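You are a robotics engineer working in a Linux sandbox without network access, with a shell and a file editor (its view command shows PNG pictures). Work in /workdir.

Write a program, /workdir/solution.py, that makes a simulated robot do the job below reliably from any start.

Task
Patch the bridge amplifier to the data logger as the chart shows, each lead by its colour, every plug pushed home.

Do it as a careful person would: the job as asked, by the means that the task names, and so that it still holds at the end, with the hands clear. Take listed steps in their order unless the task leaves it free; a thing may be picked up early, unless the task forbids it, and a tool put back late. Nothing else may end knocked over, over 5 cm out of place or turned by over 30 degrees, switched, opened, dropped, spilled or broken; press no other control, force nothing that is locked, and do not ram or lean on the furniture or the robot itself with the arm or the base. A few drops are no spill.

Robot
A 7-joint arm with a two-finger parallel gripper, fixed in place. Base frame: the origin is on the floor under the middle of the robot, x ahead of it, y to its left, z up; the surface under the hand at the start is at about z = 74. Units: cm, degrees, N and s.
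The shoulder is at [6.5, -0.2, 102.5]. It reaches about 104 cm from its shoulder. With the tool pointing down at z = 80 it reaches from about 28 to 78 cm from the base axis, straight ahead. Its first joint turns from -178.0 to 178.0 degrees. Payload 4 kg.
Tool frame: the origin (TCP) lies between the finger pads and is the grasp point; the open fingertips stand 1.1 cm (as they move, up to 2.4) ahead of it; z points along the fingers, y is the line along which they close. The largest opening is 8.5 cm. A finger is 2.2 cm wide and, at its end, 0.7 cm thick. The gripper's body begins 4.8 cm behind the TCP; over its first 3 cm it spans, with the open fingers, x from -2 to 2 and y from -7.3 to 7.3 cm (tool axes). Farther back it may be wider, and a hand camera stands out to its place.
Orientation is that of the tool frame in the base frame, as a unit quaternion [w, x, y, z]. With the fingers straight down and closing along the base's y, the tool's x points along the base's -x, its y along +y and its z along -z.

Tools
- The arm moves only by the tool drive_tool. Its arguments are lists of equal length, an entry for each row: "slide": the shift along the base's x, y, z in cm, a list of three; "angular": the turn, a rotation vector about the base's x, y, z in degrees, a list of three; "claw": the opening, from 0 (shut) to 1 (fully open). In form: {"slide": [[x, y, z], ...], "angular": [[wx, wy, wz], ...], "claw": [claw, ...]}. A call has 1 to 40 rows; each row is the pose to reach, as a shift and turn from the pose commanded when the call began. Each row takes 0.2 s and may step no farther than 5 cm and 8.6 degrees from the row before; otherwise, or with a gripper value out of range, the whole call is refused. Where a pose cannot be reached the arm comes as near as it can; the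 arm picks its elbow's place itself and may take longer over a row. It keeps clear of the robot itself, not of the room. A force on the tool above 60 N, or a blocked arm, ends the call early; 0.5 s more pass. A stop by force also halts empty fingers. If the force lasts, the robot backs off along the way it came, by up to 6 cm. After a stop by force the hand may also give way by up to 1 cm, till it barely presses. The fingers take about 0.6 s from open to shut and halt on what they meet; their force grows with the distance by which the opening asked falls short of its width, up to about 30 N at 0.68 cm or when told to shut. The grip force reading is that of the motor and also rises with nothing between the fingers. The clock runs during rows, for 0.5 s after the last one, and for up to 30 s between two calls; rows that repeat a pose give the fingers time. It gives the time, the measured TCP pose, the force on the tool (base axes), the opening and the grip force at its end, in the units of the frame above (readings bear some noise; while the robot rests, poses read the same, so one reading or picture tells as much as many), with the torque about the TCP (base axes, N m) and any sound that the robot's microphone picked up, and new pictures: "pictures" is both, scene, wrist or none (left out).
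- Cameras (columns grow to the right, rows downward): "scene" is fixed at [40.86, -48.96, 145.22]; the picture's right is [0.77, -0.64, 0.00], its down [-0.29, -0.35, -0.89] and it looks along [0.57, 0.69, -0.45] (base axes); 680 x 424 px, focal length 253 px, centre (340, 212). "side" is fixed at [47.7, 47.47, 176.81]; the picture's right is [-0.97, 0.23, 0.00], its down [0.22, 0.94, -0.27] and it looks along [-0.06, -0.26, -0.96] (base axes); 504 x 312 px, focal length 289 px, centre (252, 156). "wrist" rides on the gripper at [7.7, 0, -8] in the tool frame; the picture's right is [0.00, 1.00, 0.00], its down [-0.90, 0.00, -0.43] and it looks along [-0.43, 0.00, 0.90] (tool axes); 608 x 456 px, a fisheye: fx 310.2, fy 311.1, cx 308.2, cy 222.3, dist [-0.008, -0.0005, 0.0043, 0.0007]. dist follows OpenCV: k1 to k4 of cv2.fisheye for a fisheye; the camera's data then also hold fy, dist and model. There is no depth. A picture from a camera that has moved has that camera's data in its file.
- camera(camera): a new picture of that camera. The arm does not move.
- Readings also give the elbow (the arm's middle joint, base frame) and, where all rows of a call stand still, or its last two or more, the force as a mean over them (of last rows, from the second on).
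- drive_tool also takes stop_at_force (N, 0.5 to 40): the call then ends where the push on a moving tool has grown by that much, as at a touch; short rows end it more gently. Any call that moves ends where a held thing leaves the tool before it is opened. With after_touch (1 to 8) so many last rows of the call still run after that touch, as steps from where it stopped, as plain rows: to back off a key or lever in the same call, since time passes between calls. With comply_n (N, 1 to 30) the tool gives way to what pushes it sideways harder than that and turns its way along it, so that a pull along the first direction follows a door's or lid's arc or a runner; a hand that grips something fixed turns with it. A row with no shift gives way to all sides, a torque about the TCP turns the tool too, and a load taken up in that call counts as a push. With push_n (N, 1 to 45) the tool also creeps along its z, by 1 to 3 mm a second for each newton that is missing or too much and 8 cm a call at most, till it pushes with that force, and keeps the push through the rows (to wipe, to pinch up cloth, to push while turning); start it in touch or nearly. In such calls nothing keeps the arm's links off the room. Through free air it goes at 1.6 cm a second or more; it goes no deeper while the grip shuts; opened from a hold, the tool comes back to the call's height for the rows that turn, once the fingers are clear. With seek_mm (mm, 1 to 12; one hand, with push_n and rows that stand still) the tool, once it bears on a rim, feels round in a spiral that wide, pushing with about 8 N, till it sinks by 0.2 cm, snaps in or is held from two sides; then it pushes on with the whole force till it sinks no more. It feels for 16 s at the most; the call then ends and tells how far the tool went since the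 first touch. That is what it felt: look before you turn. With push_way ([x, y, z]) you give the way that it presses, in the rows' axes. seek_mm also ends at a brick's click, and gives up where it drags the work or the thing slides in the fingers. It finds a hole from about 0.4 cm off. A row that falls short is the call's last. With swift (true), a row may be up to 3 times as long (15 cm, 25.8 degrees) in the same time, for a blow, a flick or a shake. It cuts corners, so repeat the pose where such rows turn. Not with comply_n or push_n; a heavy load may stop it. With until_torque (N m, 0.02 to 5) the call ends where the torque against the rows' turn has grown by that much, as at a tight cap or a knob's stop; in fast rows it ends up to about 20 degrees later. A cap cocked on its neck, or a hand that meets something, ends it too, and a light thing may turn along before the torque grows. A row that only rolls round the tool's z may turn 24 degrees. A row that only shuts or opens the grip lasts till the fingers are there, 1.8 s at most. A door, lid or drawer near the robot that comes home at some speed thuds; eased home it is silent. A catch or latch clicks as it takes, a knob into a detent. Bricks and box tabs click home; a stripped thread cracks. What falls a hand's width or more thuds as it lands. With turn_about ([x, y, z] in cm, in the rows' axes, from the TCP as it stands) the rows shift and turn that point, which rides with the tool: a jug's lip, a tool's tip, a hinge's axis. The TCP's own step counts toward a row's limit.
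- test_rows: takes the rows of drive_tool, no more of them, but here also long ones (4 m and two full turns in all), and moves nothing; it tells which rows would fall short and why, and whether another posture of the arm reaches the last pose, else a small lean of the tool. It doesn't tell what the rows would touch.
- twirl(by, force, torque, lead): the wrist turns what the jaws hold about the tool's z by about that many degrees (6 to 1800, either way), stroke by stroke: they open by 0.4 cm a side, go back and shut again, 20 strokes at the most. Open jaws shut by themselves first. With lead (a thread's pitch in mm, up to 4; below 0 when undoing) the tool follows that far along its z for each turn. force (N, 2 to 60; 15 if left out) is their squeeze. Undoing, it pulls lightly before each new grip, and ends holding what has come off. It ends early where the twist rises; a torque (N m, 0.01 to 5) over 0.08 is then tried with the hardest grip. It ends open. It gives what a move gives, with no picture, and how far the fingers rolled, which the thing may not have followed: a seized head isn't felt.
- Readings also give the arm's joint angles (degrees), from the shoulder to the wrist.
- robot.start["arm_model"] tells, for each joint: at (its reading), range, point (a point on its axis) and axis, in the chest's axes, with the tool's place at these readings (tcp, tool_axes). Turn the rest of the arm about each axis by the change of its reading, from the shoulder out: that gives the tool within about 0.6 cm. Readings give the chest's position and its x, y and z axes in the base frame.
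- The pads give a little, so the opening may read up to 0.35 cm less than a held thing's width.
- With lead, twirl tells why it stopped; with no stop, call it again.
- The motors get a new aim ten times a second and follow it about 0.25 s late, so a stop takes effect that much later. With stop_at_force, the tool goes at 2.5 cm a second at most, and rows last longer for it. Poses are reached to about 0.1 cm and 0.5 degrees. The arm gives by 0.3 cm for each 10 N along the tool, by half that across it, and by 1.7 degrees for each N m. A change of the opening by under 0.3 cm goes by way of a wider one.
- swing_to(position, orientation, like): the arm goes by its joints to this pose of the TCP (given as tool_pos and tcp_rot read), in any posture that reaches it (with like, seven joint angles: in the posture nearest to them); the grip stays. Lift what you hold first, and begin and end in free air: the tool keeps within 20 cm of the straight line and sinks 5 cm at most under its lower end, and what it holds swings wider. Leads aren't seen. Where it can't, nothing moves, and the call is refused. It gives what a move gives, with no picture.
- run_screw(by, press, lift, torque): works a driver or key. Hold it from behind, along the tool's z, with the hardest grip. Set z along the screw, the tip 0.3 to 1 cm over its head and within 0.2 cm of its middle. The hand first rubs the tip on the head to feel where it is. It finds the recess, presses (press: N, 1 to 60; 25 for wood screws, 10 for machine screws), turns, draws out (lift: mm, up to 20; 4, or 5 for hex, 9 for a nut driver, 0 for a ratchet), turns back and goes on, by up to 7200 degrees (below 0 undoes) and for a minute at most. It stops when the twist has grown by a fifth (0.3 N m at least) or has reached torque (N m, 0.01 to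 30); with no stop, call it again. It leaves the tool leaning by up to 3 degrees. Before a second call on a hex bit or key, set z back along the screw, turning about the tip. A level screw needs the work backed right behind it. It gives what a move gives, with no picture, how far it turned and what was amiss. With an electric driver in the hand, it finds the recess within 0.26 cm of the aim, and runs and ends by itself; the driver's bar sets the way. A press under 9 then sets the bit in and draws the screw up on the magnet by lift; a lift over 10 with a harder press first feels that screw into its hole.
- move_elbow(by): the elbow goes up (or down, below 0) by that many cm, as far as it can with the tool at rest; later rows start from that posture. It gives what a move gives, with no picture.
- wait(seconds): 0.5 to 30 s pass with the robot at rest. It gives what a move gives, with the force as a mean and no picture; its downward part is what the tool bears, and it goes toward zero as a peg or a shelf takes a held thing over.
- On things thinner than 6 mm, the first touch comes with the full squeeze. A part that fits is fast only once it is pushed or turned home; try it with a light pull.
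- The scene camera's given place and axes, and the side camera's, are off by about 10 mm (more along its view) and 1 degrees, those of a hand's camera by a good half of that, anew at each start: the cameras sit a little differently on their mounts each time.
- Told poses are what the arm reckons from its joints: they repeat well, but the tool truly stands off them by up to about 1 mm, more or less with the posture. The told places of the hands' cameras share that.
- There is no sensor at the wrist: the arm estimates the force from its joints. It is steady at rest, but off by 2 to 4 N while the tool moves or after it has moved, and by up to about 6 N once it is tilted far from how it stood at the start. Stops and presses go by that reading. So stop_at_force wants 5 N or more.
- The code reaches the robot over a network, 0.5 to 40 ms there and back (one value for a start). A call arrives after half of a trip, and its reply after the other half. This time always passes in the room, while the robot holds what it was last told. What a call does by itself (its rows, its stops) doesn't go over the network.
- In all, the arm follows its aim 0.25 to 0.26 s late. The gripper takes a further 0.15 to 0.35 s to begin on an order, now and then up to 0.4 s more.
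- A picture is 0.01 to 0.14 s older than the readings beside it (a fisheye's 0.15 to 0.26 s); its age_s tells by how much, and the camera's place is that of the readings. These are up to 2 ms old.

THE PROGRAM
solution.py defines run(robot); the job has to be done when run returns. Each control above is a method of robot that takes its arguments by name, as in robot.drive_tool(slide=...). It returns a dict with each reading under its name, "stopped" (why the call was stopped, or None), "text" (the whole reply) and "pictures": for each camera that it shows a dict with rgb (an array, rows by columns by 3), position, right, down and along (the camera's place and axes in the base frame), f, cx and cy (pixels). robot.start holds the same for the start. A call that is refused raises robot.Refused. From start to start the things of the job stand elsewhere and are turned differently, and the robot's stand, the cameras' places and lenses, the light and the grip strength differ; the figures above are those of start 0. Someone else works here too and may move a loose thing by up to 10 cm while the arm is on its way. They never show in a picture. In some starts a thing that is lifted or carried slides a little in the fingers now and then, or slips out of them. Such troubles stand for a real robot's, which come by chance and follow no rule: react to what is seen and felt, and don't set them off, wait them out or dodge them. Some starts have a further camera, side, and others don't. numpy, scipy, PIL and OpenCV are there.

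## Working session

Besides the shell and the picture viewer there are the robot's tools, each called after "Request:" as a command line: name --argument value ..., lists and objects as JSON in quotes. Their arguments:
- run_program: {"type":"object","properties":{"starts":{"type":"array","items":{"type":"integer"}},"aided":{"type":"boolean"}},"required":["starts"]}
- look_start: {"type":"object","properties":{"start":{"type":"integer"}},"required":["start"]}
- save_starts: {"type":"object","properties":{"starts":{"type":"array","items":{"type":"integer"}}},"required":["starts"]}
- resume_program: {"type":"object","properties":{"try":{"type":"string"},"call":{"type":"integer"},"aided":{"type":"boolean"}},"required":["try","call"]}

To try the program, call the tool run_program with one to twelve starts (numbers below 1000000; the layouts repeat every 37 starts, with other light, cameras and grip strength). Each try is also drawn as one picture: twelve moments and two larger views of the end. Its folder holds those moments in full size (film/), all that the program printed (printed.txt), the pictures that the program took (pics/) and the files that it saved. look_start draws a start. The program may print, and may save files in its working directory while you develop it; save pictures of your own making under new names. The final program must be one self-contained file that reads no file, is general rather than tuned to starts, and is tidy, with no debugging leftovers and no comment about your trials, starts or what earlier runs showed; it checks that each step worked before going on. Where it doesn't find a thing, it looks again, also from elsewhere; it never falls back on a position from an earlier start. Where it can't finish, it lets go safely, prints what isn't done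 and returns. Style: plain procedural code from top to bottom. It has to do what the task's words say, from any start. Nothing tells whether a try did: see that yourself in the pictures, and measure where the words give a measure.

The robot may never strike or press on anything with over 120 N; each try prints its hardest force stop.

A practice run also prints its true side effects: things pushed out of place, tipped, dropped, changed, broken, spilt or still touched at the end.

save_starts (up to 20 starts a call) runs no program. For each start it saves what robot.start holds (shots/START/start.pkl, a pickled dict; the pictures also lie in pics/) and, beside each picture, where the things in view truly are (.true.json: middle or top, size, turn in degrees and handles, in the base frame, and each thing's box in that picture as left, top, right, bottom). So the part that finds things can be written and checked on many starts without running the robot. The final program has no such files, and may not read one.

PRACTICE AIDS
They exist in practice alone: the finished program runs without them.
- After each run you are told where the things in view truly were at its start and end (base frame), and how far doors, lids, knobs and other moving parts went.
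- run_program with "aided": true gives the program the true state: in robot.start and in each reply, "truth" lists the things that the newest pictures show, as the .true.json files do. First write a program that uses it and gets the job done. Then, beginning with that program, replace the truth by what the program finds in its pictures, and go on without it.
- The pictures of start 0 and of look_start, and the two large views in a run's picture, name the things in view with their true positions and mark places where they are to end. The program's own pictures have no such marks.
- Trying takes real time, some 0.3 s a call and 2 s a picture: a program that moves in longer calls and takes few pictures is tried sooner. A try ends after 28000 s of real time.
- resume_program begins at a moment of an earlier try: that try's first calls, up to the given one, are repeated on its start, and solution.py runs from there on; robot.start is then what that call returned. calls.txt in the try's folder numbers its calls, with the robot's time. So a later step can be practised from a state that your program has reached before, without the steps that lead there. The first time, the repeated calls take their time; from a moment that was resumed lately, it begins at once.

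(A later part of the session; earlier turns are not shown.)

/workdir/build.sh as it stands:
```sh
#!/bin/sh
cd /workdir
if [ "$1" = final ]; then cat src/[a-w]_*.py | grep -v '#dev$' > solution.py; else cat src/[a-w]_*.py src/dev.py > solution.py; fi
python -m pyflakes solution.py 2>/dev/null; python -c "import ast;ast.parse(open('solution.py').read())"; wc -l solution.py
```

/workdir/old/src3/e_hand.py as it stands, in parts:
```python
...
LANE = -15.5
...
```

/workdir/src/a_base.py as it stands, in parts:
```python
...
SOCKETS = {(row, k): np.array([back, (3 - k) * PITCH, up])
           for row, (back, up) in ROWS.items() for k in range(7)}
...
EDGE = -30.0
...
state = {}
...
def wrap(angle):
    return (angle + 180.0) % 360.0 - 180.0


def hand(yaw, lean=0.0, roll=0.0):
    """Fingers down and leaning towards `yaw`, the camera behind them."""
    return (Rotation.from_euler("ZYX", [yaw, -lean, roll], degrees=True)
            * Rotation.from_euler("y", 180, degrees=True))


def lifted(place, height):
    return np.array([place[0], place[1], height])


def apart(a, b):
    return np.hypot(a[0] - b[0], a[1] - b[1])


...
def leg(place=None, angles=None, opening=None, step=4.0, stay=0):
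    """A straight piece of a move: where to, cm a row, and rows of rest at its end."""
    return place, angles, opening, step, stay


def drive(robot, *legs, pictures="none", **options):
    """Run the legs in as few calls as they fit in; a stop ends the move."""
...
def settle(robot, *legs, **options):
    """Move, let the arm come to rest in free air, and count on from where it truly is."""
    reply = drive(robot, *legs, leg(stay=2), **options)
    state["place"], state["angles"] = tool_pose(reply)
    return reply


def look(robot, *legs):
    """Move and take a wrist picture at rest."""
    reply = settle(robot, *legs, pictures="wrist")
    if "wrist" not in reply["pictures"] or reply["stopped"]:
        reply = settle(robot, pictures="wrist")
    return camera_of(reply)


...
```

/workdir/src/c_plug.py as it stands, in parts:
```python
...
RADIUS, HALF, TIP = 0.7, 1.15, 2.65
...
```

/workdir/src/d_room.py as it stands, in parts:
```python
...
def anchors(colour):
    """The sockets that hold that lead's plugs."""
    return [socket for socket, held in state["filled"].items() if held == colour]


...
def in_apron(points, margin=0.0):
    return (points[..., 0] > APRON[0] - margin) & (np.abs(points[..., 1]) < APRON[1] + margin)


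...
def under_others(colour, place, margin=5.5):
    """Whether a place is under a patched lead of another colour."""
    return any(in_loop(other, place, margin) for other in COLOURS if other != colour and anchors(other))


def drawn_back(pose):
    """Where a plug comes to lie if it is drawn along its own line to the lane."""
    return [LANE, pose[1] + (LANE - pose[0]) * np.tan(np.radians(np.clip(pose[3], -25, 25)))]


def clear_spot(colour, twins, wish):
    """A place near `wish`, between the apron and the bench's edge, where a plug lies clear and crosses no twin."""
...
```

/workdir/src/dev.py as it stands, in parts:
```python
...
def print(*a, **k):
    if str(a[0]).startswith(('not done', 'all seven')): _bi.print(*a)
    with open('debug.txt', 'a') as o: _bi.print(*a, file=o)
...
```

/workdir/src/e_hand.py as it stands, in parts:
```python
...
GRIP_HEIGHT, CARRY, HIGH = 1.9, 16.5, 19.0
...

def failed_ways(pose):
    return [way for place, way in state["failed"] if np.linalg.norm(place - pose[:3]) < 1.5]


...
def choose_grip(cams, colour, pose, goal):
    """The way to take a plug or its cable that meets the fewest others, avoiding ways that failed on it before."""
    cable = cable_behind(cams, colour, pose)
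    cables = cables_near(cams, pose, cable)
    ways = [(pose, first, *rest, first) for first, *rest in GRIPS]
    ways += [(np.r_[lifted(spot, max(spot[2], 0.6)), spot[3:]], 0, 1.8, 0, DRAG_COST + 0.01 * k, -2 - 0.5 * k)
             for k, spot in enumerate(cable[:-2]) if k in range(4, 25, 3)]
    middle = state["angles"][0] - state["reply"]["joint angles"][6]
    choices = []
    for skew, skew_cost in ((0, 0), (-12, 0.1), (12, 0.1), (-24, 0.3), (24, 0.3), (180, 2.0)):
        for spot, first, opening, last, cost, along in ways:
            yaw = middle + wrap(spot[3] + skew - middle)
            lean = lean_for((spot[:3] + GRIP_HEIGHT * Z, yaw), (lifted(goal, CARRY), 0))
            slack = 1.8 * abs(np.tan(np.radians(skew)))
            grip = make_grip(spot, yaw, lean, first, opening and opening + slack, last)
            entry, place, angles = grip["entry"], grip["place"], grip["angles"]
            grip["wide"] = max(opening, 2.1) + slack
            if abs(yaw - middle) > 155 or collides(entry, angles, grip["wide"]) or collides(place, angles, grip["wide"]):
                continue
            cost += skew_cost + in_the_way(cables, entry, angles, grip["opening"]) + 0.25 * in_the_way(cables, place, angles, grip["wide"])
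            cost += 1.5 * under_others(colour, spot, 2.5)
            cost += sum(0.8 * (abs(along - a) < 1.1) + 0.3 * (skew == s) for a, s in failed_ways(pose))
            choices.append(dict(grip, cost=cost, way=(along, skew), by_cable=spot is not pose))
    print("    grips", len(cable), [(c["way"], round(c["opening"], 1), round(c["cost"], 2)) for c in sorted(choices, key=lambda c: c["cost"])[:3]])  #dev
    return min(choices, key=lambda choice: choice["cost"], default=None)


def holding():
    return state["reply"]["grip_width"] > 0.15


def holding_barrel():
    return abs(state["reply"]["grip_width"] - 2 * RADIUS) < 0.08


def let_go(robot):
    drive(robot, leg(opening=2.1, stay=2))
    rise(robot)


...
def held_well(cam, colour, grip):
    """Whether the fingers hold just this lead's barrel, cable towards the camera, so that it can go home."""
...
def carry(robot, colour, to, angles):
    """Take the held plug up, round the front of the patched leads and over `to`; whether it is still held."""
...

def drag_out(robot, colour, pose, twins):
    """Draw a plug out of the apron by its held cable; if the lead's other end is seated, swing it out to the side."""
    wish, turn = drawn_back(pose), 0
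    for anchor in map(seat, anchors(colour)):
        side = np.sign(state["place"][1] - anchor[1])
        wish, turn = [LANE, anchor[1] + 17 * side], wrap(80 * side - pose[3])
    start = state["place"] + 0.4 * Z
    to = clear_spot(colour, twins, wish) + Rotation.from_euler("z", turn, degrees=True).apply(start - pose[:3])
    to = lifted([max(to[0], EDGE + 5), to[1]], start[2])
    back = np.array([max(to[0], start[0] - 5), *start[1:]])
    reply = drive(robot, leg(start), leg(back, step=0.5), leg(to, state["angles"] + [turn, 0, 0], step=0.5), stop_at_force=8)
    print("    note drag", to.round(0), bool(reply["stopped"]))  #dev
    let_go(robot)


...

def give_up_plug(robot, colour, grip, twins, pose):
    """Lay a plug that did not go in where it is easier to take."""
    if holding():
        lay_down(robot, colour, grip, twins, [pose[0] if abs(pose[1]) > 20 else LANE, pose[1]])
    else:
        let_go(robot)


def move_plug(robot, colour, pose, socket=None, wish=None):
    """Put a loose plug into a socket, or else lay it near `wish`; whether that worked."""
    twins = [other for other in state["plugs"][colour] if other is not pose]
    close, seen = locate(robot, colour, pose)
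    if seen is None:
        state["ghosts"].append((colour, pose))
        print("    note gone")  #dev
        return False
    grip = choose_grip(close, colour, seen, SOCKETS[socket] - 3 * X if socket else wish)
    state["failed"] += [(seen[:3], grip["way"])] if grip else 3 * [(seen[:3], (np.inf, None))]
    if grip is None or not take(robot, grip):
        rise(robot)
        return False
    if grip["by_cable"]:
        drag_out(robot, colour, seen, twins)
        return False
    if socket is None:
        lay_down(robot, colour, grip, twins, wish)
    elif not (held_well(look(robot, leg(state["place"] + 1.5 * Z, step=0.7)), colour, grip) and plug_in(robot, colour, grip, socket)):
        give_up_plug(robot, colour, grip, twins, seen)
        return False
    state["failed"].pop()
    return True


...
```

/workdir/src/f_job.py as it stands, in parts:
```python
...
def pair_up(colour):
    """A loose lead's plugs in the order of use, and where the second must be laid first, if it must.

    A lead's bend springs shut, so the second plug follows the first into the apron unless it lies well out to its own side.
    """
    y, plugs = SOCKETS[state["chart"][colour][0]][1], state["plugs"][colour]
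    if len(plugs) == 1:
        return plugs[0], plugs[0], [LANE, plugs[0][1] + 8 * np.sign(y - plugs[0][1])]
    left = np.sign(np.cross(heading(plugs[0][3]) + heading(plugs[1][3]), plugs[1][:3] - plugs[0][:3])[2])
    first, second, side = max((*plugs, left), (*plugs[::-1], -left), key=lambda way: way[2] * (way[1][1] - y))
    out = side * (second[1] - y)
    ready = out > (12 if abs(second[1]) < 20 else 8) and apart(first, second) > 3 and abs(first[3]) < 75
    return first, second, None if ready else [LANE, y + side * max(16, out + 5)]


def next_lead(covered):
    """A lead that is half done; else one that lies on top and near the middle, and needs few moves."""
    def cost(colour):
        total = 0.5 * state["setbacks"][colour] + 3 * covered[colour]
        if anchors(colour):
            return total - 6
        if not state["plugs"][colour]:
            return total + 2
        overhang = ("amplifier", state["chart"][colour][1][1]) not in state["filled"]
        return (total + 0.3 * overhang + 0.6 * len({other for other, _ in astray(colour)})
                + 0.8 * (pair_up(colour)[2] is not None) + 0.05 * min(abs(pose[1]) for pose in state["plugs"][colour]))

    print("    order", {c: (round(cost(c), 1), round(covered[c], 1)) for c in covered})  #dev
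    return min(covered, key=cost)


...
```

View /workdir/v/a.png

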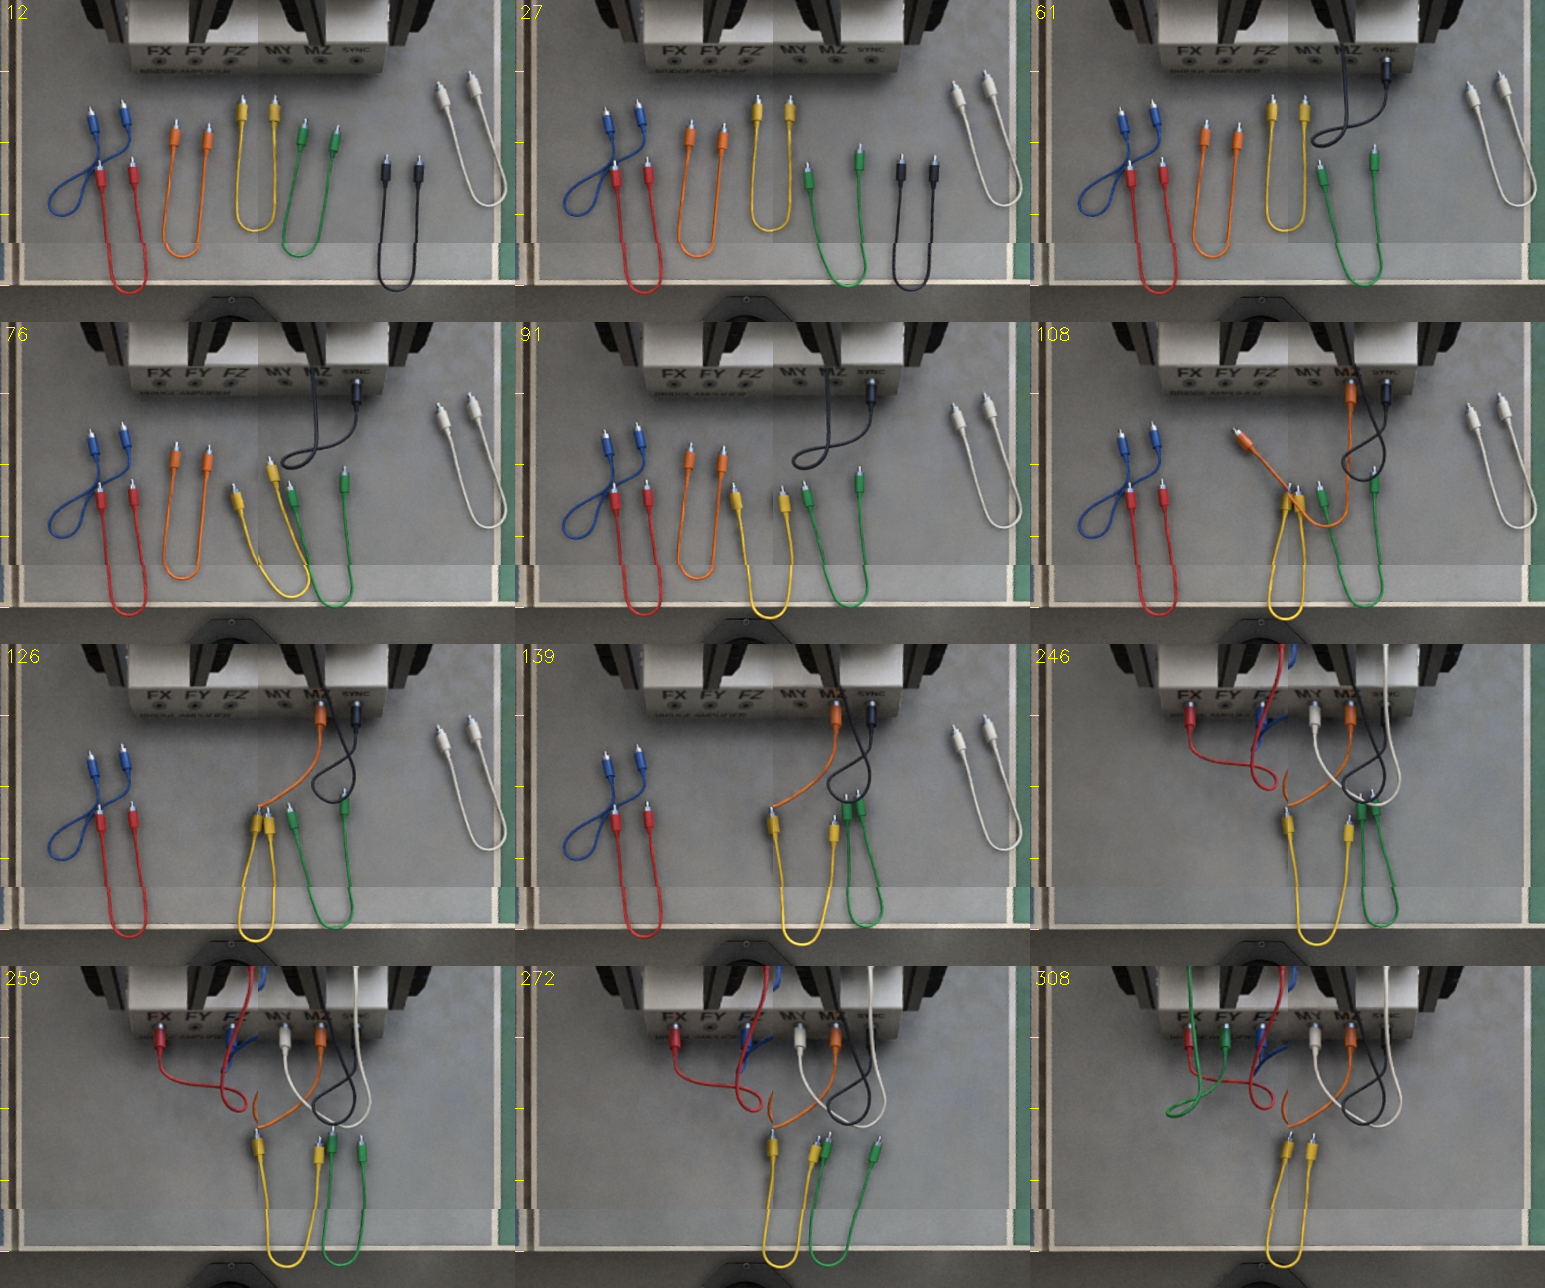

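```bash
cd /workdir; python - <<'E'
s=open('src/e_hand.py').read()
a=s.index('def drag_out'); b=s.index('def give_up_plug')
s=s[:a]+'''def drag_out(robot, colour, pose, twins, wish):
    """Draw a plug by its held cable to a clear spot near `wish`; if its lead's other end is seated, swing it out to the side."""
    start, turn, extra = state["place"], 0, 0
    for anchor in map(seat, anchors(colour)):
        side = np.sign(start[1] - anchor[1])
        wish, turn, extra = [LANE, anchor[1] + 18 * side], wrap(80 * side - pose[3]), 2 * side * apart(start, pose)
    to = clear_spot(colour, twins, wish) + Rotation.from_euler("z", turn, degrees=True).apply(start - pose[:3])
    to = lifted([max(to[0], EDGE + 5), to[1]], start[2])
    back = np.array([np.clip(to[0], start[0] - 5, start[0]), *start[1:]])
    angles = np.array([np.clip(state["angles"][0] + turn + extra, wrist_middle() - 150, wrist_middle() + 150), *state["angles"][1:]])
    lift = Z * (0.4 if state["filled"] and in_apron(pose, -1.0) else 2.2)
    reply = drive(robot, leg(start + lift, step=0.5), leg(back + lift, step=0.5), leg(to + lift, angles, step=0.5),
                  leg(to + 0.3 * Z, step=0.5), stop_at_force=8)
    print("    note drag", to.round(0), bool(reply["stopped"]))  #dev
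    let_go(robot)


def push_home(robot, touch, angles):
    """Feel for the hole round `touch`, where the pin would just meet the panel; whether the plug snapped in."""
    for left, up in ((0, 0.05), (0, 0.3), (0, -0.2), (0, 0.55), (0, -0.45), (0.3, 0.05), (-0.3, 0.05)):
        aim = touch + left * Y + up * Z
        settle(robot, leg(aim - 0.7 * X, angles, step=1.0))
        state["heard"].discard("snap")
        reply = drive(robot, leg(aim - 0.4 * X), leg(aim + 2.0 * X, step=0.3), stop_at_force=17)
        depth = (state["place"] - touch)[0]
        print("    push", left, up, "depth %.2f" % depth, reply.get("heard"))  #dev
        if "snap" not in state["heard"] and reply["stopped"] and depth > 0.4 and holding():
            reply = drive(robot, leg(touch + depth * X, angles, stay=1), leg(touch + 2.0 * X, step=0.3), stop_at_force=24)
            print("    push again depth %.2f" % (state["place"] - touch)[0], reply.get("heard"))  #dev
        if "snap" in state["heard"]:
            return True
        settle(robot, leg(lifted(aim, state["place"][2]) - 0.9 * X, step=0.7))
        if not holding_barrel() or not reply["stopped"] or depth > 0.45:
            break
    return False


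def plug_in(robot, colour, grip, socket):
    """Carry the held plug to its socket, push it home and let go; whether it snapped in.

    It comes down beside the socket where a cable hangs over it, or got in the way of the last push.
    """
    angles = np.array([0, grip["level"], 0])
    mouth = SOCKETS[socket] - TIP * X - GRIP_HEIGHT * hand(*angles).apply(Z)
    above = state["filled"].get(("logger", socket[1])) if socket[0] == "amplifier" else None
    side = np.sign(state["chart"][above][0][1] - socket[1]) if above else 0
    for attempt, aside in enumerate(2.3 * np.array([side, -side or 1, side or -1])):
        ready = mouth - (grip["behind"] + 1.4) * X
        if attempt:
            drive(robot, leg(ready, step=1.0), leg(lifted(ready, CARRY), step=1.5), leg(lifted(ready + aside * Y, CARRY)))
        elif not carry(robot, colour, ready + aside * Y, angles):
            return False
        cam = look(robot, leg(ready + aside * Y + 2 * Z, angles, step=1.5), leg(ready + 2 * Z, step=1.0), leg(ready, step=1.0))
        if not held_well(cam, colour, grip) or np.linalg.norm(state["place"] - ready) > 0.5:
            return False
        if push_home(robot, mouth - (grip["behind"] - 0.1) * X, angles):
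            state["filled"][socket] = colour
            let_go(robot)
            return True
        if not holding_barrel():
            break
    return False


'''+s[b:]
s=s.replace('''    middle = state["angles"][0] - state["reply"]["joint angles"][6]
    choices = []''','''    middle, choices = wrist_middle(), []''')
s=s.replace('''def failed_ways(''','''def wrist_middle():
    """The hand's yaw at which the last joint is in the middle of its range."""
    return state["angles"][0] - state["reply"]["joint angles"][6]


def failed_ways(''')
s=s.replace("drag_out(robot, colour, seen, twins)\n        return False","drag_out(robot, colour, seen, twins, wish or drawn_back(seen))\n        return socket is None")
open('src/e_hand.py','w').write(s)
s=open('src/f_job.py').read()
a=s.index('    first, second, side = max('); b=s.index('def next_lead')
s=s[:a]+'''    ways = []
    for first, second, side in ((*plugs, left), (*plugs[::-1], -left)):
        out = side * (second[1] - y)
        crowded = under_others(colour, [-7, y + 12 * side])
        short = (15.5 if crowded else 8 if abs(y + 8 * side) > 20 else 12) - out
        ready = short < 0 and apart(first, second) > 3 and abs(first[3]) < 75
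        ways.append((short, first, second, None if ready else [LANE, y + side * max(18, out + 5)]))
    return min(ways, key=lambda way: way[0])[1:]


'''+s[b:]
open('src/f_job.py','w').write(s)
E
./build.sh
```

```text
1268 solution.py
```

Request:
run_program --starts '[23,24,26,30,33,41,43,65,38,49]'

```text
start 23: the program ran to its end; ended at 885 s after 317 calls; force stops 0; side effects: none; picture: runs/014_start23/film.png
truly, at the start (base frame, cm): red lead middle [25.9, 39.5, 74.3]; red plug middle [33.2, 47.0, 74.7], turned 108.0 degrees; red plug middle [34.6, 42.6, 74.7], turned 108.0 degrees; green lead middle [45.2, 13.9, 74.3]; green plug middle [49.5, 23.1, 74.7], turned 142.0 degrees; green plug middle [53.1, 20.3, 74.7], turned 142.0 degrees; blue lead middle [9.0, 34.3, 74.3]; blue plug middle [17.6, 39.8, 74.7], turned 110.0 degrees; blue plug middle [19.1, 35.5, 74.7], turned 110.0 degrees; yellow lead middle [37.8, 19.3, 74.3]; yellow plug middle [43.2, 27.9, 74.7], turned 134.0 degrees; yellow plug middle [46.4, 24.6, 74.7], turned 135.0 degrees; white lead middle [44.6, -2.2, 74.3]; white plug middle [49.8, 6.5, 74.7], turned 136.0 degrees; white plug middle [53.1, 3.4, 74.7], turned 136.0 degrees; orange lead middle [27.9, 28.1, 74.3]
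truly, at the end (base frame, cm): red lead middle [40.9, 34.2, 78.6]; red plug middle [49.4, 39.0, 84.2], turned 135.0 degrees; red plug middle [39.1, 41.6, 77.4], turned 136.0 degrees; green lead middle [35.2, 37.2, 81.6]; green plug middle [42.3, 38.4, 77.4], turned 135.0 degrees; green plug middle [43.0, 45.5, 84.2], turned 135.0 degrees; blue lead middle [46.5, 26.5, 80.4]; blue plug middle [56.0, 32.5, 84.2], turned 135.0 degrees; blue plug middle [45.6, 35.1, 77.4], turned 135.0 degrees; yellow lead middle [41.5, 34.2, 78.8]; yellow plug middle [48.8, 31.9, 77.4], turned 135.0 degrees; yellow plug middle [46.2, 42.2, 84.3], turned 136.0 degrees; white lead middle [52.7, 20.0, 80.1]; white plug middle [52.1, 28.6, 77.4], turned 135.0 degrees; white plug middle [62.5, 26.0, 84.3], turned 134.0 degrees; orange lead middle [46.7, 26.4, 78.2]
all seven leads are patched

start 24: the program ran to its end; ended at 933 s after 339 calls; force stops 0; side effects: none; picture: runs/014_start24/film.png
truly, at the start (base frame, cm): red lead middle [26.6, 48.9, 74.3]; red plug middle [32.5, 57.2, 74.7], turned 131.0 degrees; red plug middle [35.5, 53.7, 74.7], turned 131.0 degrees; green lead middle [46.4, 15.0, 74.3]; green plug middle [50.7, 24.2, 74.7], turned 142.0 degrees; green plug middle [54.3, 21.4, 74.7], turned 142.0 degrees; blue lead middle [25.1, 32.6, 74.3]; blue plug middle [29.4, 41.8, 74.7], turned 142.0 degrees; blue plug middle [33.0, 39.0, 74.7], turned 142.0 degrees; yellow lead middle [33.5, 16.5, 74.3]; yellow plug middle [39.9, 24.4, 74.7], turned 128.0 degrees; yellow plug middle [42.8, 20.7, 74.7], turned 128.0 degrees; white lead middle [63.4, 10.7, 74.3]; white plug middle [67.6, 20.2, 74.7], turned 118.0 degrees; white plug middle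 [69.8, 16.2, 74.7], turned 118.0 degrees; orange lead middle [31.8, 24.5, 74.3]
truly, at the end (base frame, cm): red lead middle [40.6, 33.8, 79.4]; red plug middle [49.4, 39.0, 84.3], turned 134.0 degrees; red plug middle [39.1, 41.6, 77.4], turned 135.0 degrees; green lead middle [37.4, 39.5, 78.2]; green plug middle [42.3, 38.4, 77.4], turned 135.0 degrees; green plug middle [42.9, 45.5, 84.2], turned 135.0 degrees; blue lead middle [47.1, 26.6, 79.9]; blue plug middle [56.0, 32.5, 84.2], turned 135.0 degrees; blue plug middle [45.6, 35.1, 77.4], turned 135.0 degrees; yellow lead middle [40.6, 34.2, 79.0]; yellow plug middle [48.8, 31.9, 77.4], turned 135.0 degrees; yellow plug middle [46.2, 42.3, 84.1], turned 135.0 degrees; white lead middle [54.8, 19.2, 79.7]; white plug middle [52.1, 28.6, 77.4], turned 135.0 degrees; white plug middle [62.5, 26.0, 84.2], turned 135.0 degrees; orange lead middle [47.0, 26.9, 78.0]
all seven leads are patched

start 26: the program ran to its end; ended at 1155 s after 401 calls; force stops 0; side effects: none; picture: runs/014_start26/film.png
truly, at the start (base frame, cm): red lead middle [17.2, 36.4, 74.3]; red plug middle [21.0, 45.9, 74.7], turned 145.0 degrees; red plug middle [24.7, 43.2, 74.7], turned 145.0 degrees; green lead middle [39.4, 21.0, 74.3]; green plug middle [42.5, 30.7, 74.7], turned 149.0 degrees; green plug middle [46.4, 28.4, 74.7], turned 149.0 degrees; blue lead middle [8.7, 50.9, 74.3]; blue plug middle [16.9, 57.1, 74.7], turned 114.0 degrees; blue plug middle [18.7, 52.8, 74.7], turned 114.0 degrees; yellow lead middle [26.8, 23.2, 74.5]; yellow plug middle [33.1, 31.2, 74.7], turned 127.0 degrees; yellow plug middle [36.0, 27.6, 74.7], turned 128.0 degrees; white lead middle [48.2, 5.6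, 74.3]; white plug middle [54.4, 13.7, 74.7], turned 130.0 degrees; white plug middle [57.3, 10.1, 74.7], turned 130.0 degrees; orange lead middle [32.2, 29.1, 74.3]
truly, at the end (base frame, cm): red lead middle [34.4, 41.2, 78.5]; red plug middle [42.4, 46.1, 84.2], turned 134.0 degrees; red plug middle [32.0, 48.7, 77.4], turned 135.0 degrees; green lead middle [27.9, 45.3, 81.1]; green plug middle [35.3, 45.4, 77.4], turned 135.0 degrees; green plug middle [35.9, 52.6, 84.2], turned 135.0 degrees; blue lead middle [40.6, 33.8, 79.4]; blue plug middle [38.5, 42.2, 77.4], turned 135.0 degrees; blue plug middle [48.9, 39.6, 84.2], turned 135.0 degrees; yellow lead middle [34.4, 41.3, 78.8]; yellow plug middle [41.8, 38.9, 77.4], turned 135.0 degrees; yellow plug middle [39.1, 49.3, 84.3], turned 135.0 degrees; white lead middle [45.7, 26.6, 79.2]; white plug middle [45.0, 35.7, 77.4], turned 136.0 degrees; white plug middle [55.4, 33.1, 84.2], turned 135.0 degrees; orange lead middle [39.6, 33.5, 78.2]
all seven leads are patched

start 30: the program ran to its end; ended at 923 s after 344 calls; force stops 0; side effects: none; picture: runs/014_start30/film.png
truly, at the start (base frame, cm): red lead middle [15.2, 42.7, 74.5]; red plug middle [23.9, 48.4, 74.7], turned 116.0 degrees; red plug middle [24.9, 44.3, 74.7], turned 115.0 degrees; green lead middle [36.0, 19.4, 74.3]; green plug middle [40.7, 28.5, 74.7], turned 139.0 degrees; green plug middle [44.2, 25.5, 74.7], turned 139.0 degrees; blue lead middle [15.6, 46.6, 74.3]; blue plug middle [17.2, 56.7, 74.7], turned 156.0 degrees; blue plug middle [21.5, 54.9, 74.7], turned 158.0 degrees; yellow lead middle [38.1, 30.8, 74.3]; yellow plug middle [44.9, 38.2, 74.7], turned 128.0 degrees; yellow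 plug middle [47.7, 34.6, 74.7], turned 128.0 degrees; white lead middle [44.1, 8.5, 74.3]; white plug middle [51.9, 14.9, 74.7], turned 116.0 degrees; white plug middle [54.0, 10.8, 74.7], turned 116.0 degrees; orange lead middle [24.9, 39.5, 74.3]
truly, at the end (base frame, cm): red lead middle [36.1, 44.5, 80.7]; red plug middle [45.9, 49.6, 84.3], turned 135.0 degrees; red plug middle [35.5, 52.2, 77.4], turned 135.0 degrees; green lead middle [33.1, 47.7, 78.8]; green plug middle [38.8, 49.0, 77.4], turned 135.0 degrees; green plug middle [39.4, 56.1, 84.2], turned 136.0 degrees; blue lead middle [42.4, 37.3, 81.2]; blue plug middle [52.4, 43.1, 84.2], turned 135.0 degrees; blue plug middle [42.1, 45.7, 77.4], turned 135.0 degrees; yellow lead middle [37.1, 45.0, 78.6]; yellow plug middle [45.3, 42.5, 77.4], turned 134.0 degrees; yellow plug middle [42.6, 52.9, 84.2], turned 133.0 degrees; white lead middle [49.1, 30.2, 79.3]; white plug middle [48.6, 39.2, 77.4], turned 135.0 degrees; white plug middle [58.9, 36.6, 84.2], turned 135.0 degrees; orange lead middle [42.9, 36.6, 78.5]
all seven leads are patched

start 33: the program ran to its end; ended at 4643 s after 1120 calls; force stops 0; side effects: none; picture: runs/014_start33/film.png
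truly, at the start (base frame, cm): red lead middle [32.1, 46.7, 74.3]; red plug middle [33.5, 56.8, 74.7], turned 159.0 degrees; red plug middle [37.8, 55.2, 74.7], turned 159.0 degrees; green lead middle [45.2, 20.5, 74.3]; green plug middle [53.9, 25.9, 74.7], turned 109.0 degrees; green plug middle [55.4, 21.5, 74.7], turned 109.0 degrees; blue lead middle [27.7, 39.0, 74.5]; blue plug middle [27.8, 49.2, 74.7], turned 166.0 degrees; blue plug middle [32.3, 48.1, 74.7], turned 165.0 degrees; yellow lead middle [40.7, 25.8, 74.3]; yellow plug middle [46.6, 34.1, 74.7], turned 131.0 degrees; yellow plug middle [49.7, 30.6, 74.7], turned 131.0 degrees; white lead middle [65.0, -0.3, 74.3]; white plug middle [67.7, 9.5, 74.7], turned 151.0 degrees; white plug middle [71.7, 7.3, 74.7], turned 151.0 degrees; orange lead middle [31.5, 24.1, 74.3]
truly, at the end (base frame, cm): red lead middle [42.8, 35.9, 80.9]; red plug middle [53.0, 42.5, 84.2], turned 135.0 degrees; red plug middle [45.9, 41.9, 77.4], turned 135.0 degrees; green lead middle [43.2, 41.1, 77.5]; green plug middle [42.6, 45.2, 77.4], turned 135.0 degrees; green plug middle [46.5, 49.1, 84.2], turned 134.0 degrees; blue lead middle [50.4, 30.9, 80.3]; blue plug middle [59.5, 36.0, 84.2], turned 135.0 degrees; blue plug middle [49.1, 38.7, 77.4], turned 135.0 degrees; yellow lead middle [43.6, 36.3, 79.5]; yellow plug middle [49.7, 45.8, 84.2], turned 136.0 degrees; yellow plug middle [52.4, 35.4, 77.4], turned 135.0 degrees; white lead middle [50.1, 26.0, 77.0]; white plug middle [51.2, 17.1, 75.0], turned -172.0 degrees; white plug middle [58.4, 21.3, 74.7], turned -120.0 degrees; orange lead middle [50.5, 30.1, 78.0]
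not done: white in logger socket 7, black in logger socket 6

start 41: the program ran to its end; ended at 1061 s after 379 calls; force stops 0; side effects: none; picture: runs/014_start41/film.png
truly, at the start (base frame, cm): red lead middle [29.6, 55.6, 74.3]; red plug middle [32.7, 65.3, 74.7], turned 150.0 degrees; red plug middle [36.6, 63.0, 74.7], turned 149.0 degrees; green lead middle [43.5, 19.7, 74.3]; green plug middle [47.3, 29.2, 74.7], turned 145.0 degrees; green plug middle [51.1, 26.5, 74.7], turned 145.0 degrees; blue lead middle [28.4, 48.9, 74.5]; blue plug middle [36.5, 54.9, 74.7], turned 119.0 degrees; blue plug middle [37.9, 52.0, 74.7], turned 120.0 degrees; yellow lead middle [46.3, 32.6, 74.3]; yellow plug middle [55.6, 34.9, 74.7], turned 101.0 degrees; yellow plug middle [56.5, 30.4, 74.7], turned 101.0 degrees; white lead middle [54.2, 13.5, 74.3]; white plug middle [63.5, 17.6, 74.7], turned 101.0 degrees; white plug middle [64.4, 13.0, 74.7], turned 101.0 degrees; orange lead middle [34.4, 35.0, 74.3]
truly, at the end (base frame, cm): red lead middle [42.7, 44.0, 81.3]; red plug middle [53.0, 49.6, 84.2], turned 135.0 degrees; red plug middle [42.6, 52.2, 77.4], turned 135.0 degrees; green lead middle [40.1, 47.3, 79.2]; green plug middle [45.9, 49.0, 77.4], turned 135.0 degrees; green plug middle [46.5, 56.1, 84.2], turned 135.0 degrees; blue lead middle [49.4, 38.1, 81.3]; blue plug middle [59.5, 43.1, 84.3], turned 135.0 degrees; blue plug middle [49.1, 45.7, 77.4], turned 135.0 degrees; yellow lead middle [43.9, 44.4, 78.9]; yellow plug middle [52.4, 42.5, 77.4], turned 135.0 degrees; yellow plug middle [49.8, 52.8, 84.2], turned 137.0 degrees; white lead middle [56.0, 30.1, 79.7]; white plug middle [55.6, 39.2, 77.4],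 turned 135.0 degrees; white plug middle [66.0, 36.6, 84.2], turned 135.0 degrees; orange lead middle [50.4, 37.4, 78.3]
all seven leads are patched

start 43: the program ran to its end; ended at 1032 s after 377 calls; force stops 0; side effects: none; picture: runs/014_start43/film.png
truly, at the start (base frame, cm): red lead middle [19.8, 53.3, 74.3]; red plug middle [23.8, 62.6, 74.7], turned 143.0 degrees; red plug middle [27.5, 59.9, 74.7], turned 143.0 degrees; green lead middle [32.6, 25.6, 74.5]; green plug middle [39.4, 33.2, 74.7], turned 124.0 degrees; green plug middle [42.0, 29.4, 74.7], turned 126.0 degrees; blue lead middle [8.7, 51.2, 74.3]; blue plug middle [13.1, 60.4, 74.7], turned 142.0 degrees; blue plug middle [16.7, 57.5, 74.7], turned 142.0 degrees; yellow lead middle [28.7, 32.7, 74.3]; yellow plug middle [34.0, 41.4, 74.7], turned 136.0 degrees; yellow plug middle [37.3, 38.2, 74.7], turned 136.0 degrees; white lead middle [52.6, 25.7, 74.3]; white plug middle [61.8, 30.1, 74.7], turned 102.0 degrees; white plug middle [62.8, 25.6, 74.7], turned 102.0 degrees; orange lead middle [22.8, 37.0, 74.3]
truly, at the end (base frame, cm): red lead middle [33.0, 47.9, 80.1]; red plug middle [42.4, 53.1, 84.3], turned 135.0 degrees; red plug middle [32.0, 55.8, 77.4], turned 135.0 degrees; green lead middle [29.8, 53.4, 78.3]; green plug middle [35.3, 52.5, 77.4], turned 135.0 degrees; green plug middle [35.9, 59.6, 84.2], turned 135.0 degrees; blue lead middle [38.8, 40.9, 81.1]; blue plug middle [48.9, 46.6, 84.2], turned 135.0 degrees; blue plug middle [38.5, 49.3, 77.4], turned 135.0 degrees; yellow lead middle [33.5, 50.0, 78.4]; yellow plug middle [41.8, 46.0, 77.4], turned 135.0 degrees; yellow plug middle [39.2, 56.4, 84.2], turned 135.0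 degrees; white lead middle [45.7, 33.8, 79.0]; white plug middle [45.0, 42.8, 77.4], turned 135.0 degrees; white plug middle [55.4, 40.1, 84.2], turned 135.0 degrees; orange lead middle [39.4, 40.3, 78.5]
all seven leads are patched

start 65: the program ran to its end; ended at 1084 s after 378 calls; force stops 0; side effects: none; picture: runs/014_start65/film.png
truly, at the start (base frame, cm): red lead middle [16.8, 32.9, 74.6]; red plug middle [23.9, 39.9, 74.7], turned -42.0 degrees; red plug middle [25.8, 35.8, 74.7], turned -79.0 degrees; green lead middle [39.9, 15.6, 74.4]; green plug middle [45.4, 23.6, 74.7], turned 139.0 degrees; green plug middle [48.9, 20.6, 74.7], turned 139.0 degrees; blue lead middle [25.6, 49.0, 74.3]; blue plug middle [28.3, 58.2, 74.7], turned 162.0 degrees; blue plug middle [32.7, 56.8, 74.7], turned 162.0 degrees; yellow lead middle [35.7, 21.7, 74.3]; yellow plug middle [37.8, 31.7, 74.7], turned 155.0 degrees; yellow plug middle [42.0, 29.8, 74.7], turned 155.0 degrees; white lead middle [61.5, 8.8, 74.3]; white plug middle [63.1, 18.9, 74.7], turned 158.0 degrees; white plug middle [67.4, 17.1, 74.7], turned 158.0 degrees; orange lead middle [21.4, 39.6, 74.3]
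truly, at the end (base frame, cm): red lead middle [36.6, 37.2, 80.4]; red plug middle [45.9, 42.5, 84.3], turned 134.0 degrees; red plug middle [35.6, 45.1, 77.4], turned 135.0 degrees; green lead middle [34.4, 39.0, 79.0]; green plug middle [38.8, 41.9, 77.4], turned 135.0 degrees; green plug middle [39.4, 49.0, 84.3], turned 136.0 degrees; blue lead middle [42.8, 30.4, 81.5]; blue plug middle [52.5, 36.0, 84.2], turned 136.0 degrees; blue plug middle [42.1, 38.6, 77.4], turned 135.0 degrees; yellow lead middle [37.8, 36.6, 78.5]; yellow plug middle [45.3, 35.4, 77.4], turned 134.0 degrees; yellow plug middle [42.7, 45.8, 84.2], turned 135.0 degrees; white lead middle [50.0, 24.4, 77.5]; white plug middle [48.6, 32.1, 77.4], turned 135.0 degrees; white plug middle [59.0, 29.5, 84.1], turned 137.0 degrees; orange lead middle [43.0, 29.7, 78.5]
all seven leads are patched

start 38: the program ran to its end; ended at 947 s after 334 calls; force stops 0; side effects: none; picture: runs/014_start38/film.png
truly, at the start (base frame, cm): red lead middle [29.8, 58.6, 74.5]; red plug middle [29.7, 69.0, 74.7], turned 160.0 degrees; red plug middle [34.0, 67.5, 74.7], turned 160.0 degrees; green lead middle [47.1, 28.5, 74.8]; green plug middle [49.6, 38.2, 74.7], turned 154.0 degrees; green plug middle [53.9, 36.1, 74.7], turned 155.0 degrees; blue lead middle [22.0, 51.4, 74.3]; blue plug middle [26.8, 60.4, 74.7], turned 139.0 degrees; blue plug middle [30.3, 57.4, 74.7], turned 139.0 degrees; yellow lead middle [34.8, 29.6, 74.3]; yellow plug middle [40.2, 38.3, 74.7], turned 135.0 degrees; yellow plug middle [43.4, 35.0, 74.7], turned 135.0 degrees; white lead middle [58.1, 11.2, 74.3]; white plug middle [62.1, 20.5, 74.7], turned 143.0 degrees; white plug middle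 [65.8, 17.8, 74.7], turned 144.0 degrees; orange lead middle [30.2, 44.7, 74.3]
truly, at the end (base frame, cm): red lead middle [40.0, 47.5, 80.3]; red plug middle [49.5, 53.1, 84.3], turned 136.0 degrees; red plug middle [39.1, 55.8, 77.4], turned 135.0 degrees; green lead middle [38.4, 48.7, 81.0]; green plug middle [42.3, 52.5, 77.4], turned 134.0 degrees; green plug middle [43.0, 59.6, 84.2], turned 135.0 degrees; blue lead middle [46.4, 40.8, 80.7]; blue plug middle [56.0, 46.6, 84.2], turned 135.0 degrees; blue plug middle [45.6, 49.3, 77.5], turned 135.0 degrees; yellow lead middle [40.4, 48.1, 79.2]; yellow plug middle [48.8, 46.0, 77.4], turned 135.0 degrees; yellow plug middle [46.2, 56.4, 84.2], turned 134.0 degrees; white lead middle [52.8, 33.8, 79.1]; white plug middle [52.1, 42.8, 77.4], turned 135.0 degrees; white plug middle [62.5, 40.1, 84.2], turned 135.0 degrees; orange lead middle [46.9, 40.8, 78.4]
all seven leads are patched

start 49: the program ran to its end; ended at 1027 s after 342 calls; force stops 0; side effects: none; picture: runs/014_start49/film.png
truly, at the start (base frame, cm): red lead middle [13.4, 43.8, 74.3]; red plug middle [22.0, 49.4, 74.7], turned 110.0 degrees; red plug middle [23.5, 45.0, 74.7], turned 110.0 degrees; green lead middle [44.1, 24.7, 74.3]; green plug middle [48.0, 34.1, 74.7], turned 145.0 degrees; green plug middle [51.7, 31.4, 74.7], turned 145.0 degrees; blue lead middle [21.3, 51.3, 74.5]; blue plug middle [26.5, 60.0, 74.7], turned 133.0 degrees; blue plug middle [29.7, 56.6, 74.7], turned 133.0 degrees; yellow lead middle [36.5, 32.1, 74.3]; yellow plug middle [40.2, 41.6, 74.7], turned 146.0 degrees; yellow plug middle [44.0, 39.0, 74.7], turned 146.0 degrees; white lead middle [52.3, 10.4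, 74.3]; white plug middle [56.4, 19.7, 74.7], turned 143.0 degrees; white plug middle [60.1, 16.9, 74.7], turned 143.0 degrees; orange lead middle [23.8, 35.9, 74.3]
truly, at the end (base frame, cm): red lead middle [35.1, 44.0, 80.7]; red plug middle [45.9, 49.6, 84.2], turned 135.0 degrees; red plug middle [35.5, 52.2, 77.4], turned 135.0 degrees; green lead middle [36.4, 44.9, 81.3]; green plug middle [38.8, 49.0, 77.4], turned 135.0 degrees; green plug middle [39.4, 56.1, 84.2], turned 135.0 degrees; blue lead middle [41.6, 37.6, 81.5]; blue plug middle [52.4, 43.1, 84.3], turned 136.0 degrees; blue plug middle [42.0, 45.7, 77.4], turned 135.0 degrees; yellow lead middle [37.1, 44.3, 79.1]; yellow plug middle [45.3, 42.5, 77.4], turned 135.0 degrees; yellow plug middle [42.7, 52.8, 84.2], turned 137.0 degrees; white lead middle [49.1, 30.3, 79.1]; white plug middle [48.6, 39.2, 77.4], turned 135.0 degrees; white plug middle [59.0, 36.6, 84.2], turned 135.0 degrees; orange lead middle [42.9, 37.1, 78.4]
all seven leads are patched
```

```bash
cd /workdir; ls; wc -l src/*; python ev.py 014_start33 | head -80
```

```text
ba0.pkl
ba0.py
ba1.pkl
ba1.py
bt.py
build.sh
ch.pkl
dl.py
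ed.pkl
ed.py
edf.py
edv.py
edw.py
ev.py
find1.py
ft.py
geo.py
ih.pkl
ih.py
ih2.py
mk.py
mk_ih.py
mont.py
old
ov.py
pics
pv.py
runs
sh.py
shots
solution.py
src
start0
sv.pkl
sv.py
sv2.pkl
t1.py
t10.py
t11.py
t12.py
t13.py
t14.py
t15.py
t16.py
t17.py
t18.py
t19.py
t2.py
t20.py
t21.py
t22.py
t23.py
t24.py
t25.py
t26.py
t27.py
t28.py
t29.py
t3.py
t30.py
t31.py
t32.py
t33.py
t34.py
t35.py
t4.py
t40.py
t5.py
t6.py
t7.py
t8.py
t9.py
tk.py
up.py
v
xl.py
  204 src/a_base.py
   99 src/b_panel.py
   47 src/b_reading.py
  238 src/c_plug.py
  135 src/d_room.py
   30 src/dev.py
  341 src/e_hand.py
  174 src/f_job.py
 1268 total
== 014_start33
#8 panels: 58 sightings of sockets, error 0.09 px
#9 chart: red 2 to 3, green 1 to 1, blue 3 to 5, yellow 4 to 2, white 5 to 7, orange 6 to 4, black 7 to 6
#12 job green A0 (-7,-8,-27) (-9,-12,-26) g h h SNAP
#29 job green L0 (-12,-4,-67) g-0.2/0:0.07 h h SNAP
#46 clear yellow (-7,3,-4) g-0.2/0:0.08
#61 job orange A5 (-14,6,7) (-15,10,4) g-2.8/0:0.37 h h SNAP
#79 job orange L3 (-19,5,88) g1.5/0:0.66 h h SNAP
#97 job yellow S (-14,3,11) (-13,-1,14) g-0.8/0:0.2
#113 job yellow A3 (-16,7,-37) (-17,26,36) g-0.2/0:0.21 h h SNAP
#130 job yellow L1 (-17,22,z1.3,92) g-2.8/0:0.51 h h SNAP
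#148 job blue A2 (-7,23,31) (-9,27,34) g-0.8/0:0.17 h h SNAP
#166 job blue L4 (-15,21,82) g-2.8/0:0.54 h h SNAP
#184 job red A1 (3,25,20) (2,29,16) g h h SNAP
#201 job red L2 (-2,19,16) g-0.2/-12:0.16 h h SNAP
#218 job white A4 (-9,-29,z1.1,17) (-22,-33,-154) g h H0.75/1.39 SNAP
#235 job white L6 (-17,-22,98) g2.8/0:0.66 h h SNAP search2
#256 job black A6 (-0,-23,-26) (-2,-27,-26) g-0.2/0:0.08 h h SNAP
#273 job black L5 (4,-20,-171) gone
#279 job black L5 (-7,-14,z1.5,-2) gone
#285 job black L5 (-0,-16,13) gone
#291 job black L5 (-9,-14,z1.9,-168) gone
#297 job black L5 (-3,-6,z4.2,31) gone search1
#306 job black L5 (-3,-14,z6.8,38) gone search1
#315 job black L5 (-2,-11,67) gone
#321 job black L5 (-8,-15,-150) gone search1
#330 job black L5 (5,-16,z9.3,91) gone search1
#339 job black L5 (-2,-7,z3.3,95) gone search1
#348 job black L5 (4,-12,z10.3,-77) gone search1
#357 job black L5 (6,-9,z7.1,-68) gone search1
#366 job black L5 (-0,-9,29) gone search1
#375 job black L5 (6,-17,z7.5,-80) gone search1
#384 job black L5 (-4,-11,z8.5,34) gone search1
#393 job black L5 (-1,-2,-54) gone search1
#405 job black L5 (-1,8,157) gone search1
#414 job black L5 (-2,-6,z1.5,-157) gone search1
#426 job black L5 (4,11,z10.0,-90) gone search1
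#435 job black L5 (-4,-12,z12.1,94) gone search1
#450 job black L5 (6,16,z6.8,-164) gone search1
#459 job black L5 (-0,7,z2.8,22) gone search1
#474 job black L5 (-9,-15,-152) gone search1
#489 job black L5 (-2,-8,z2.1,56) gone search1
#498 job black L5 (4,-18,z10.1,162) gone search1
#513 job black L5 (4,8,z10.2,126) gone search1
#528 job black L5 (-2,8,z3.3,116) gone search1
#543 job black L5 (-2,-9,52) gone search1
#558 job black L5 (-2,2,z2.3,145) g:NONE search1
#570 job black L5 (-1,-15,162) gone search1
#585 job black L5 (-1,10,50) gone search1
#594 job black L5 (-3,-4,z7.5,-55) gone search1
#603 job black L5 (-0,4,60) gone search1
#612 job black L5 (5,-6,z9.1,90) gone search1
#624 job black L5 (7,18,z7.5,-114) gone search1
#636 job black L5 (-4,0,z10.2,-141) gone search1
#651 job black L5 (9,4,z7.5,-4) gone search1
#660 job black L5 (-3,-12,z10.2,89) gone search1
#675 job black L5 (6,-14,z7.5,-82) g:NONE search1
#690 job black L5 (6,-14,z7.5,-82) POP#695 tow [-16. -27.   0.] POP#696 h SNAP THUD#703
#706 inspect amplifier 4 white logger 6 white
#709 clear black (-4,-11,z5.7,-160) gone
#715 clear black (-5,-15,z2.0,46) g POP#723
#731 inspect amplifier 6 black
#734 job white S (-10,-15,z1.4,-163) (-4,-19,z0.9,-68) g-0.2/12:0.1
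#749 job white A4 (-11,-16,18) (-15,-22,-57) g H0.5/1.39
#765 job white A4 (-16,-16,18) (-20,-21,z1.0,-55) g H0.69/1.37 H0.69/1.37 SNAP
#782 job white L6 (-25,-22,-99) g2.8/0:0.71 h h SNAP search1
#803 job black S (-15,-18,19) (-15,-18,19) g
#818 job black S (4,-20,-171) (-16,-10,39) gone search1
#827 job black S (-16,-10,38) (-16,-10,38) g
#842 job black A6 (-16,-18,15) (4,-20,-170) g h h SNAP
#859 job black L5 (4,-20,-171) gone
#865 job black L5 (-0,-16,14) gone search1
#874 job black L5 (-1,-2,-51) gone search1
#883 job black L5 (5,-16,z9.4,91) gone search1
#892 job black L5 (4,19,-107) gone search1
#901 job black L5 (6,-9,z6.9,-72) gone search1
#910 job black L5 (4,-18,z10.2,164) gone search1
#919 job black L5 (5,-6,z9.3,88) gone search1
#928 job black L5 (-2,-6,z1.6,-155) gone search1
#937 job black L5 (-1,-12,-5) gone search1
```

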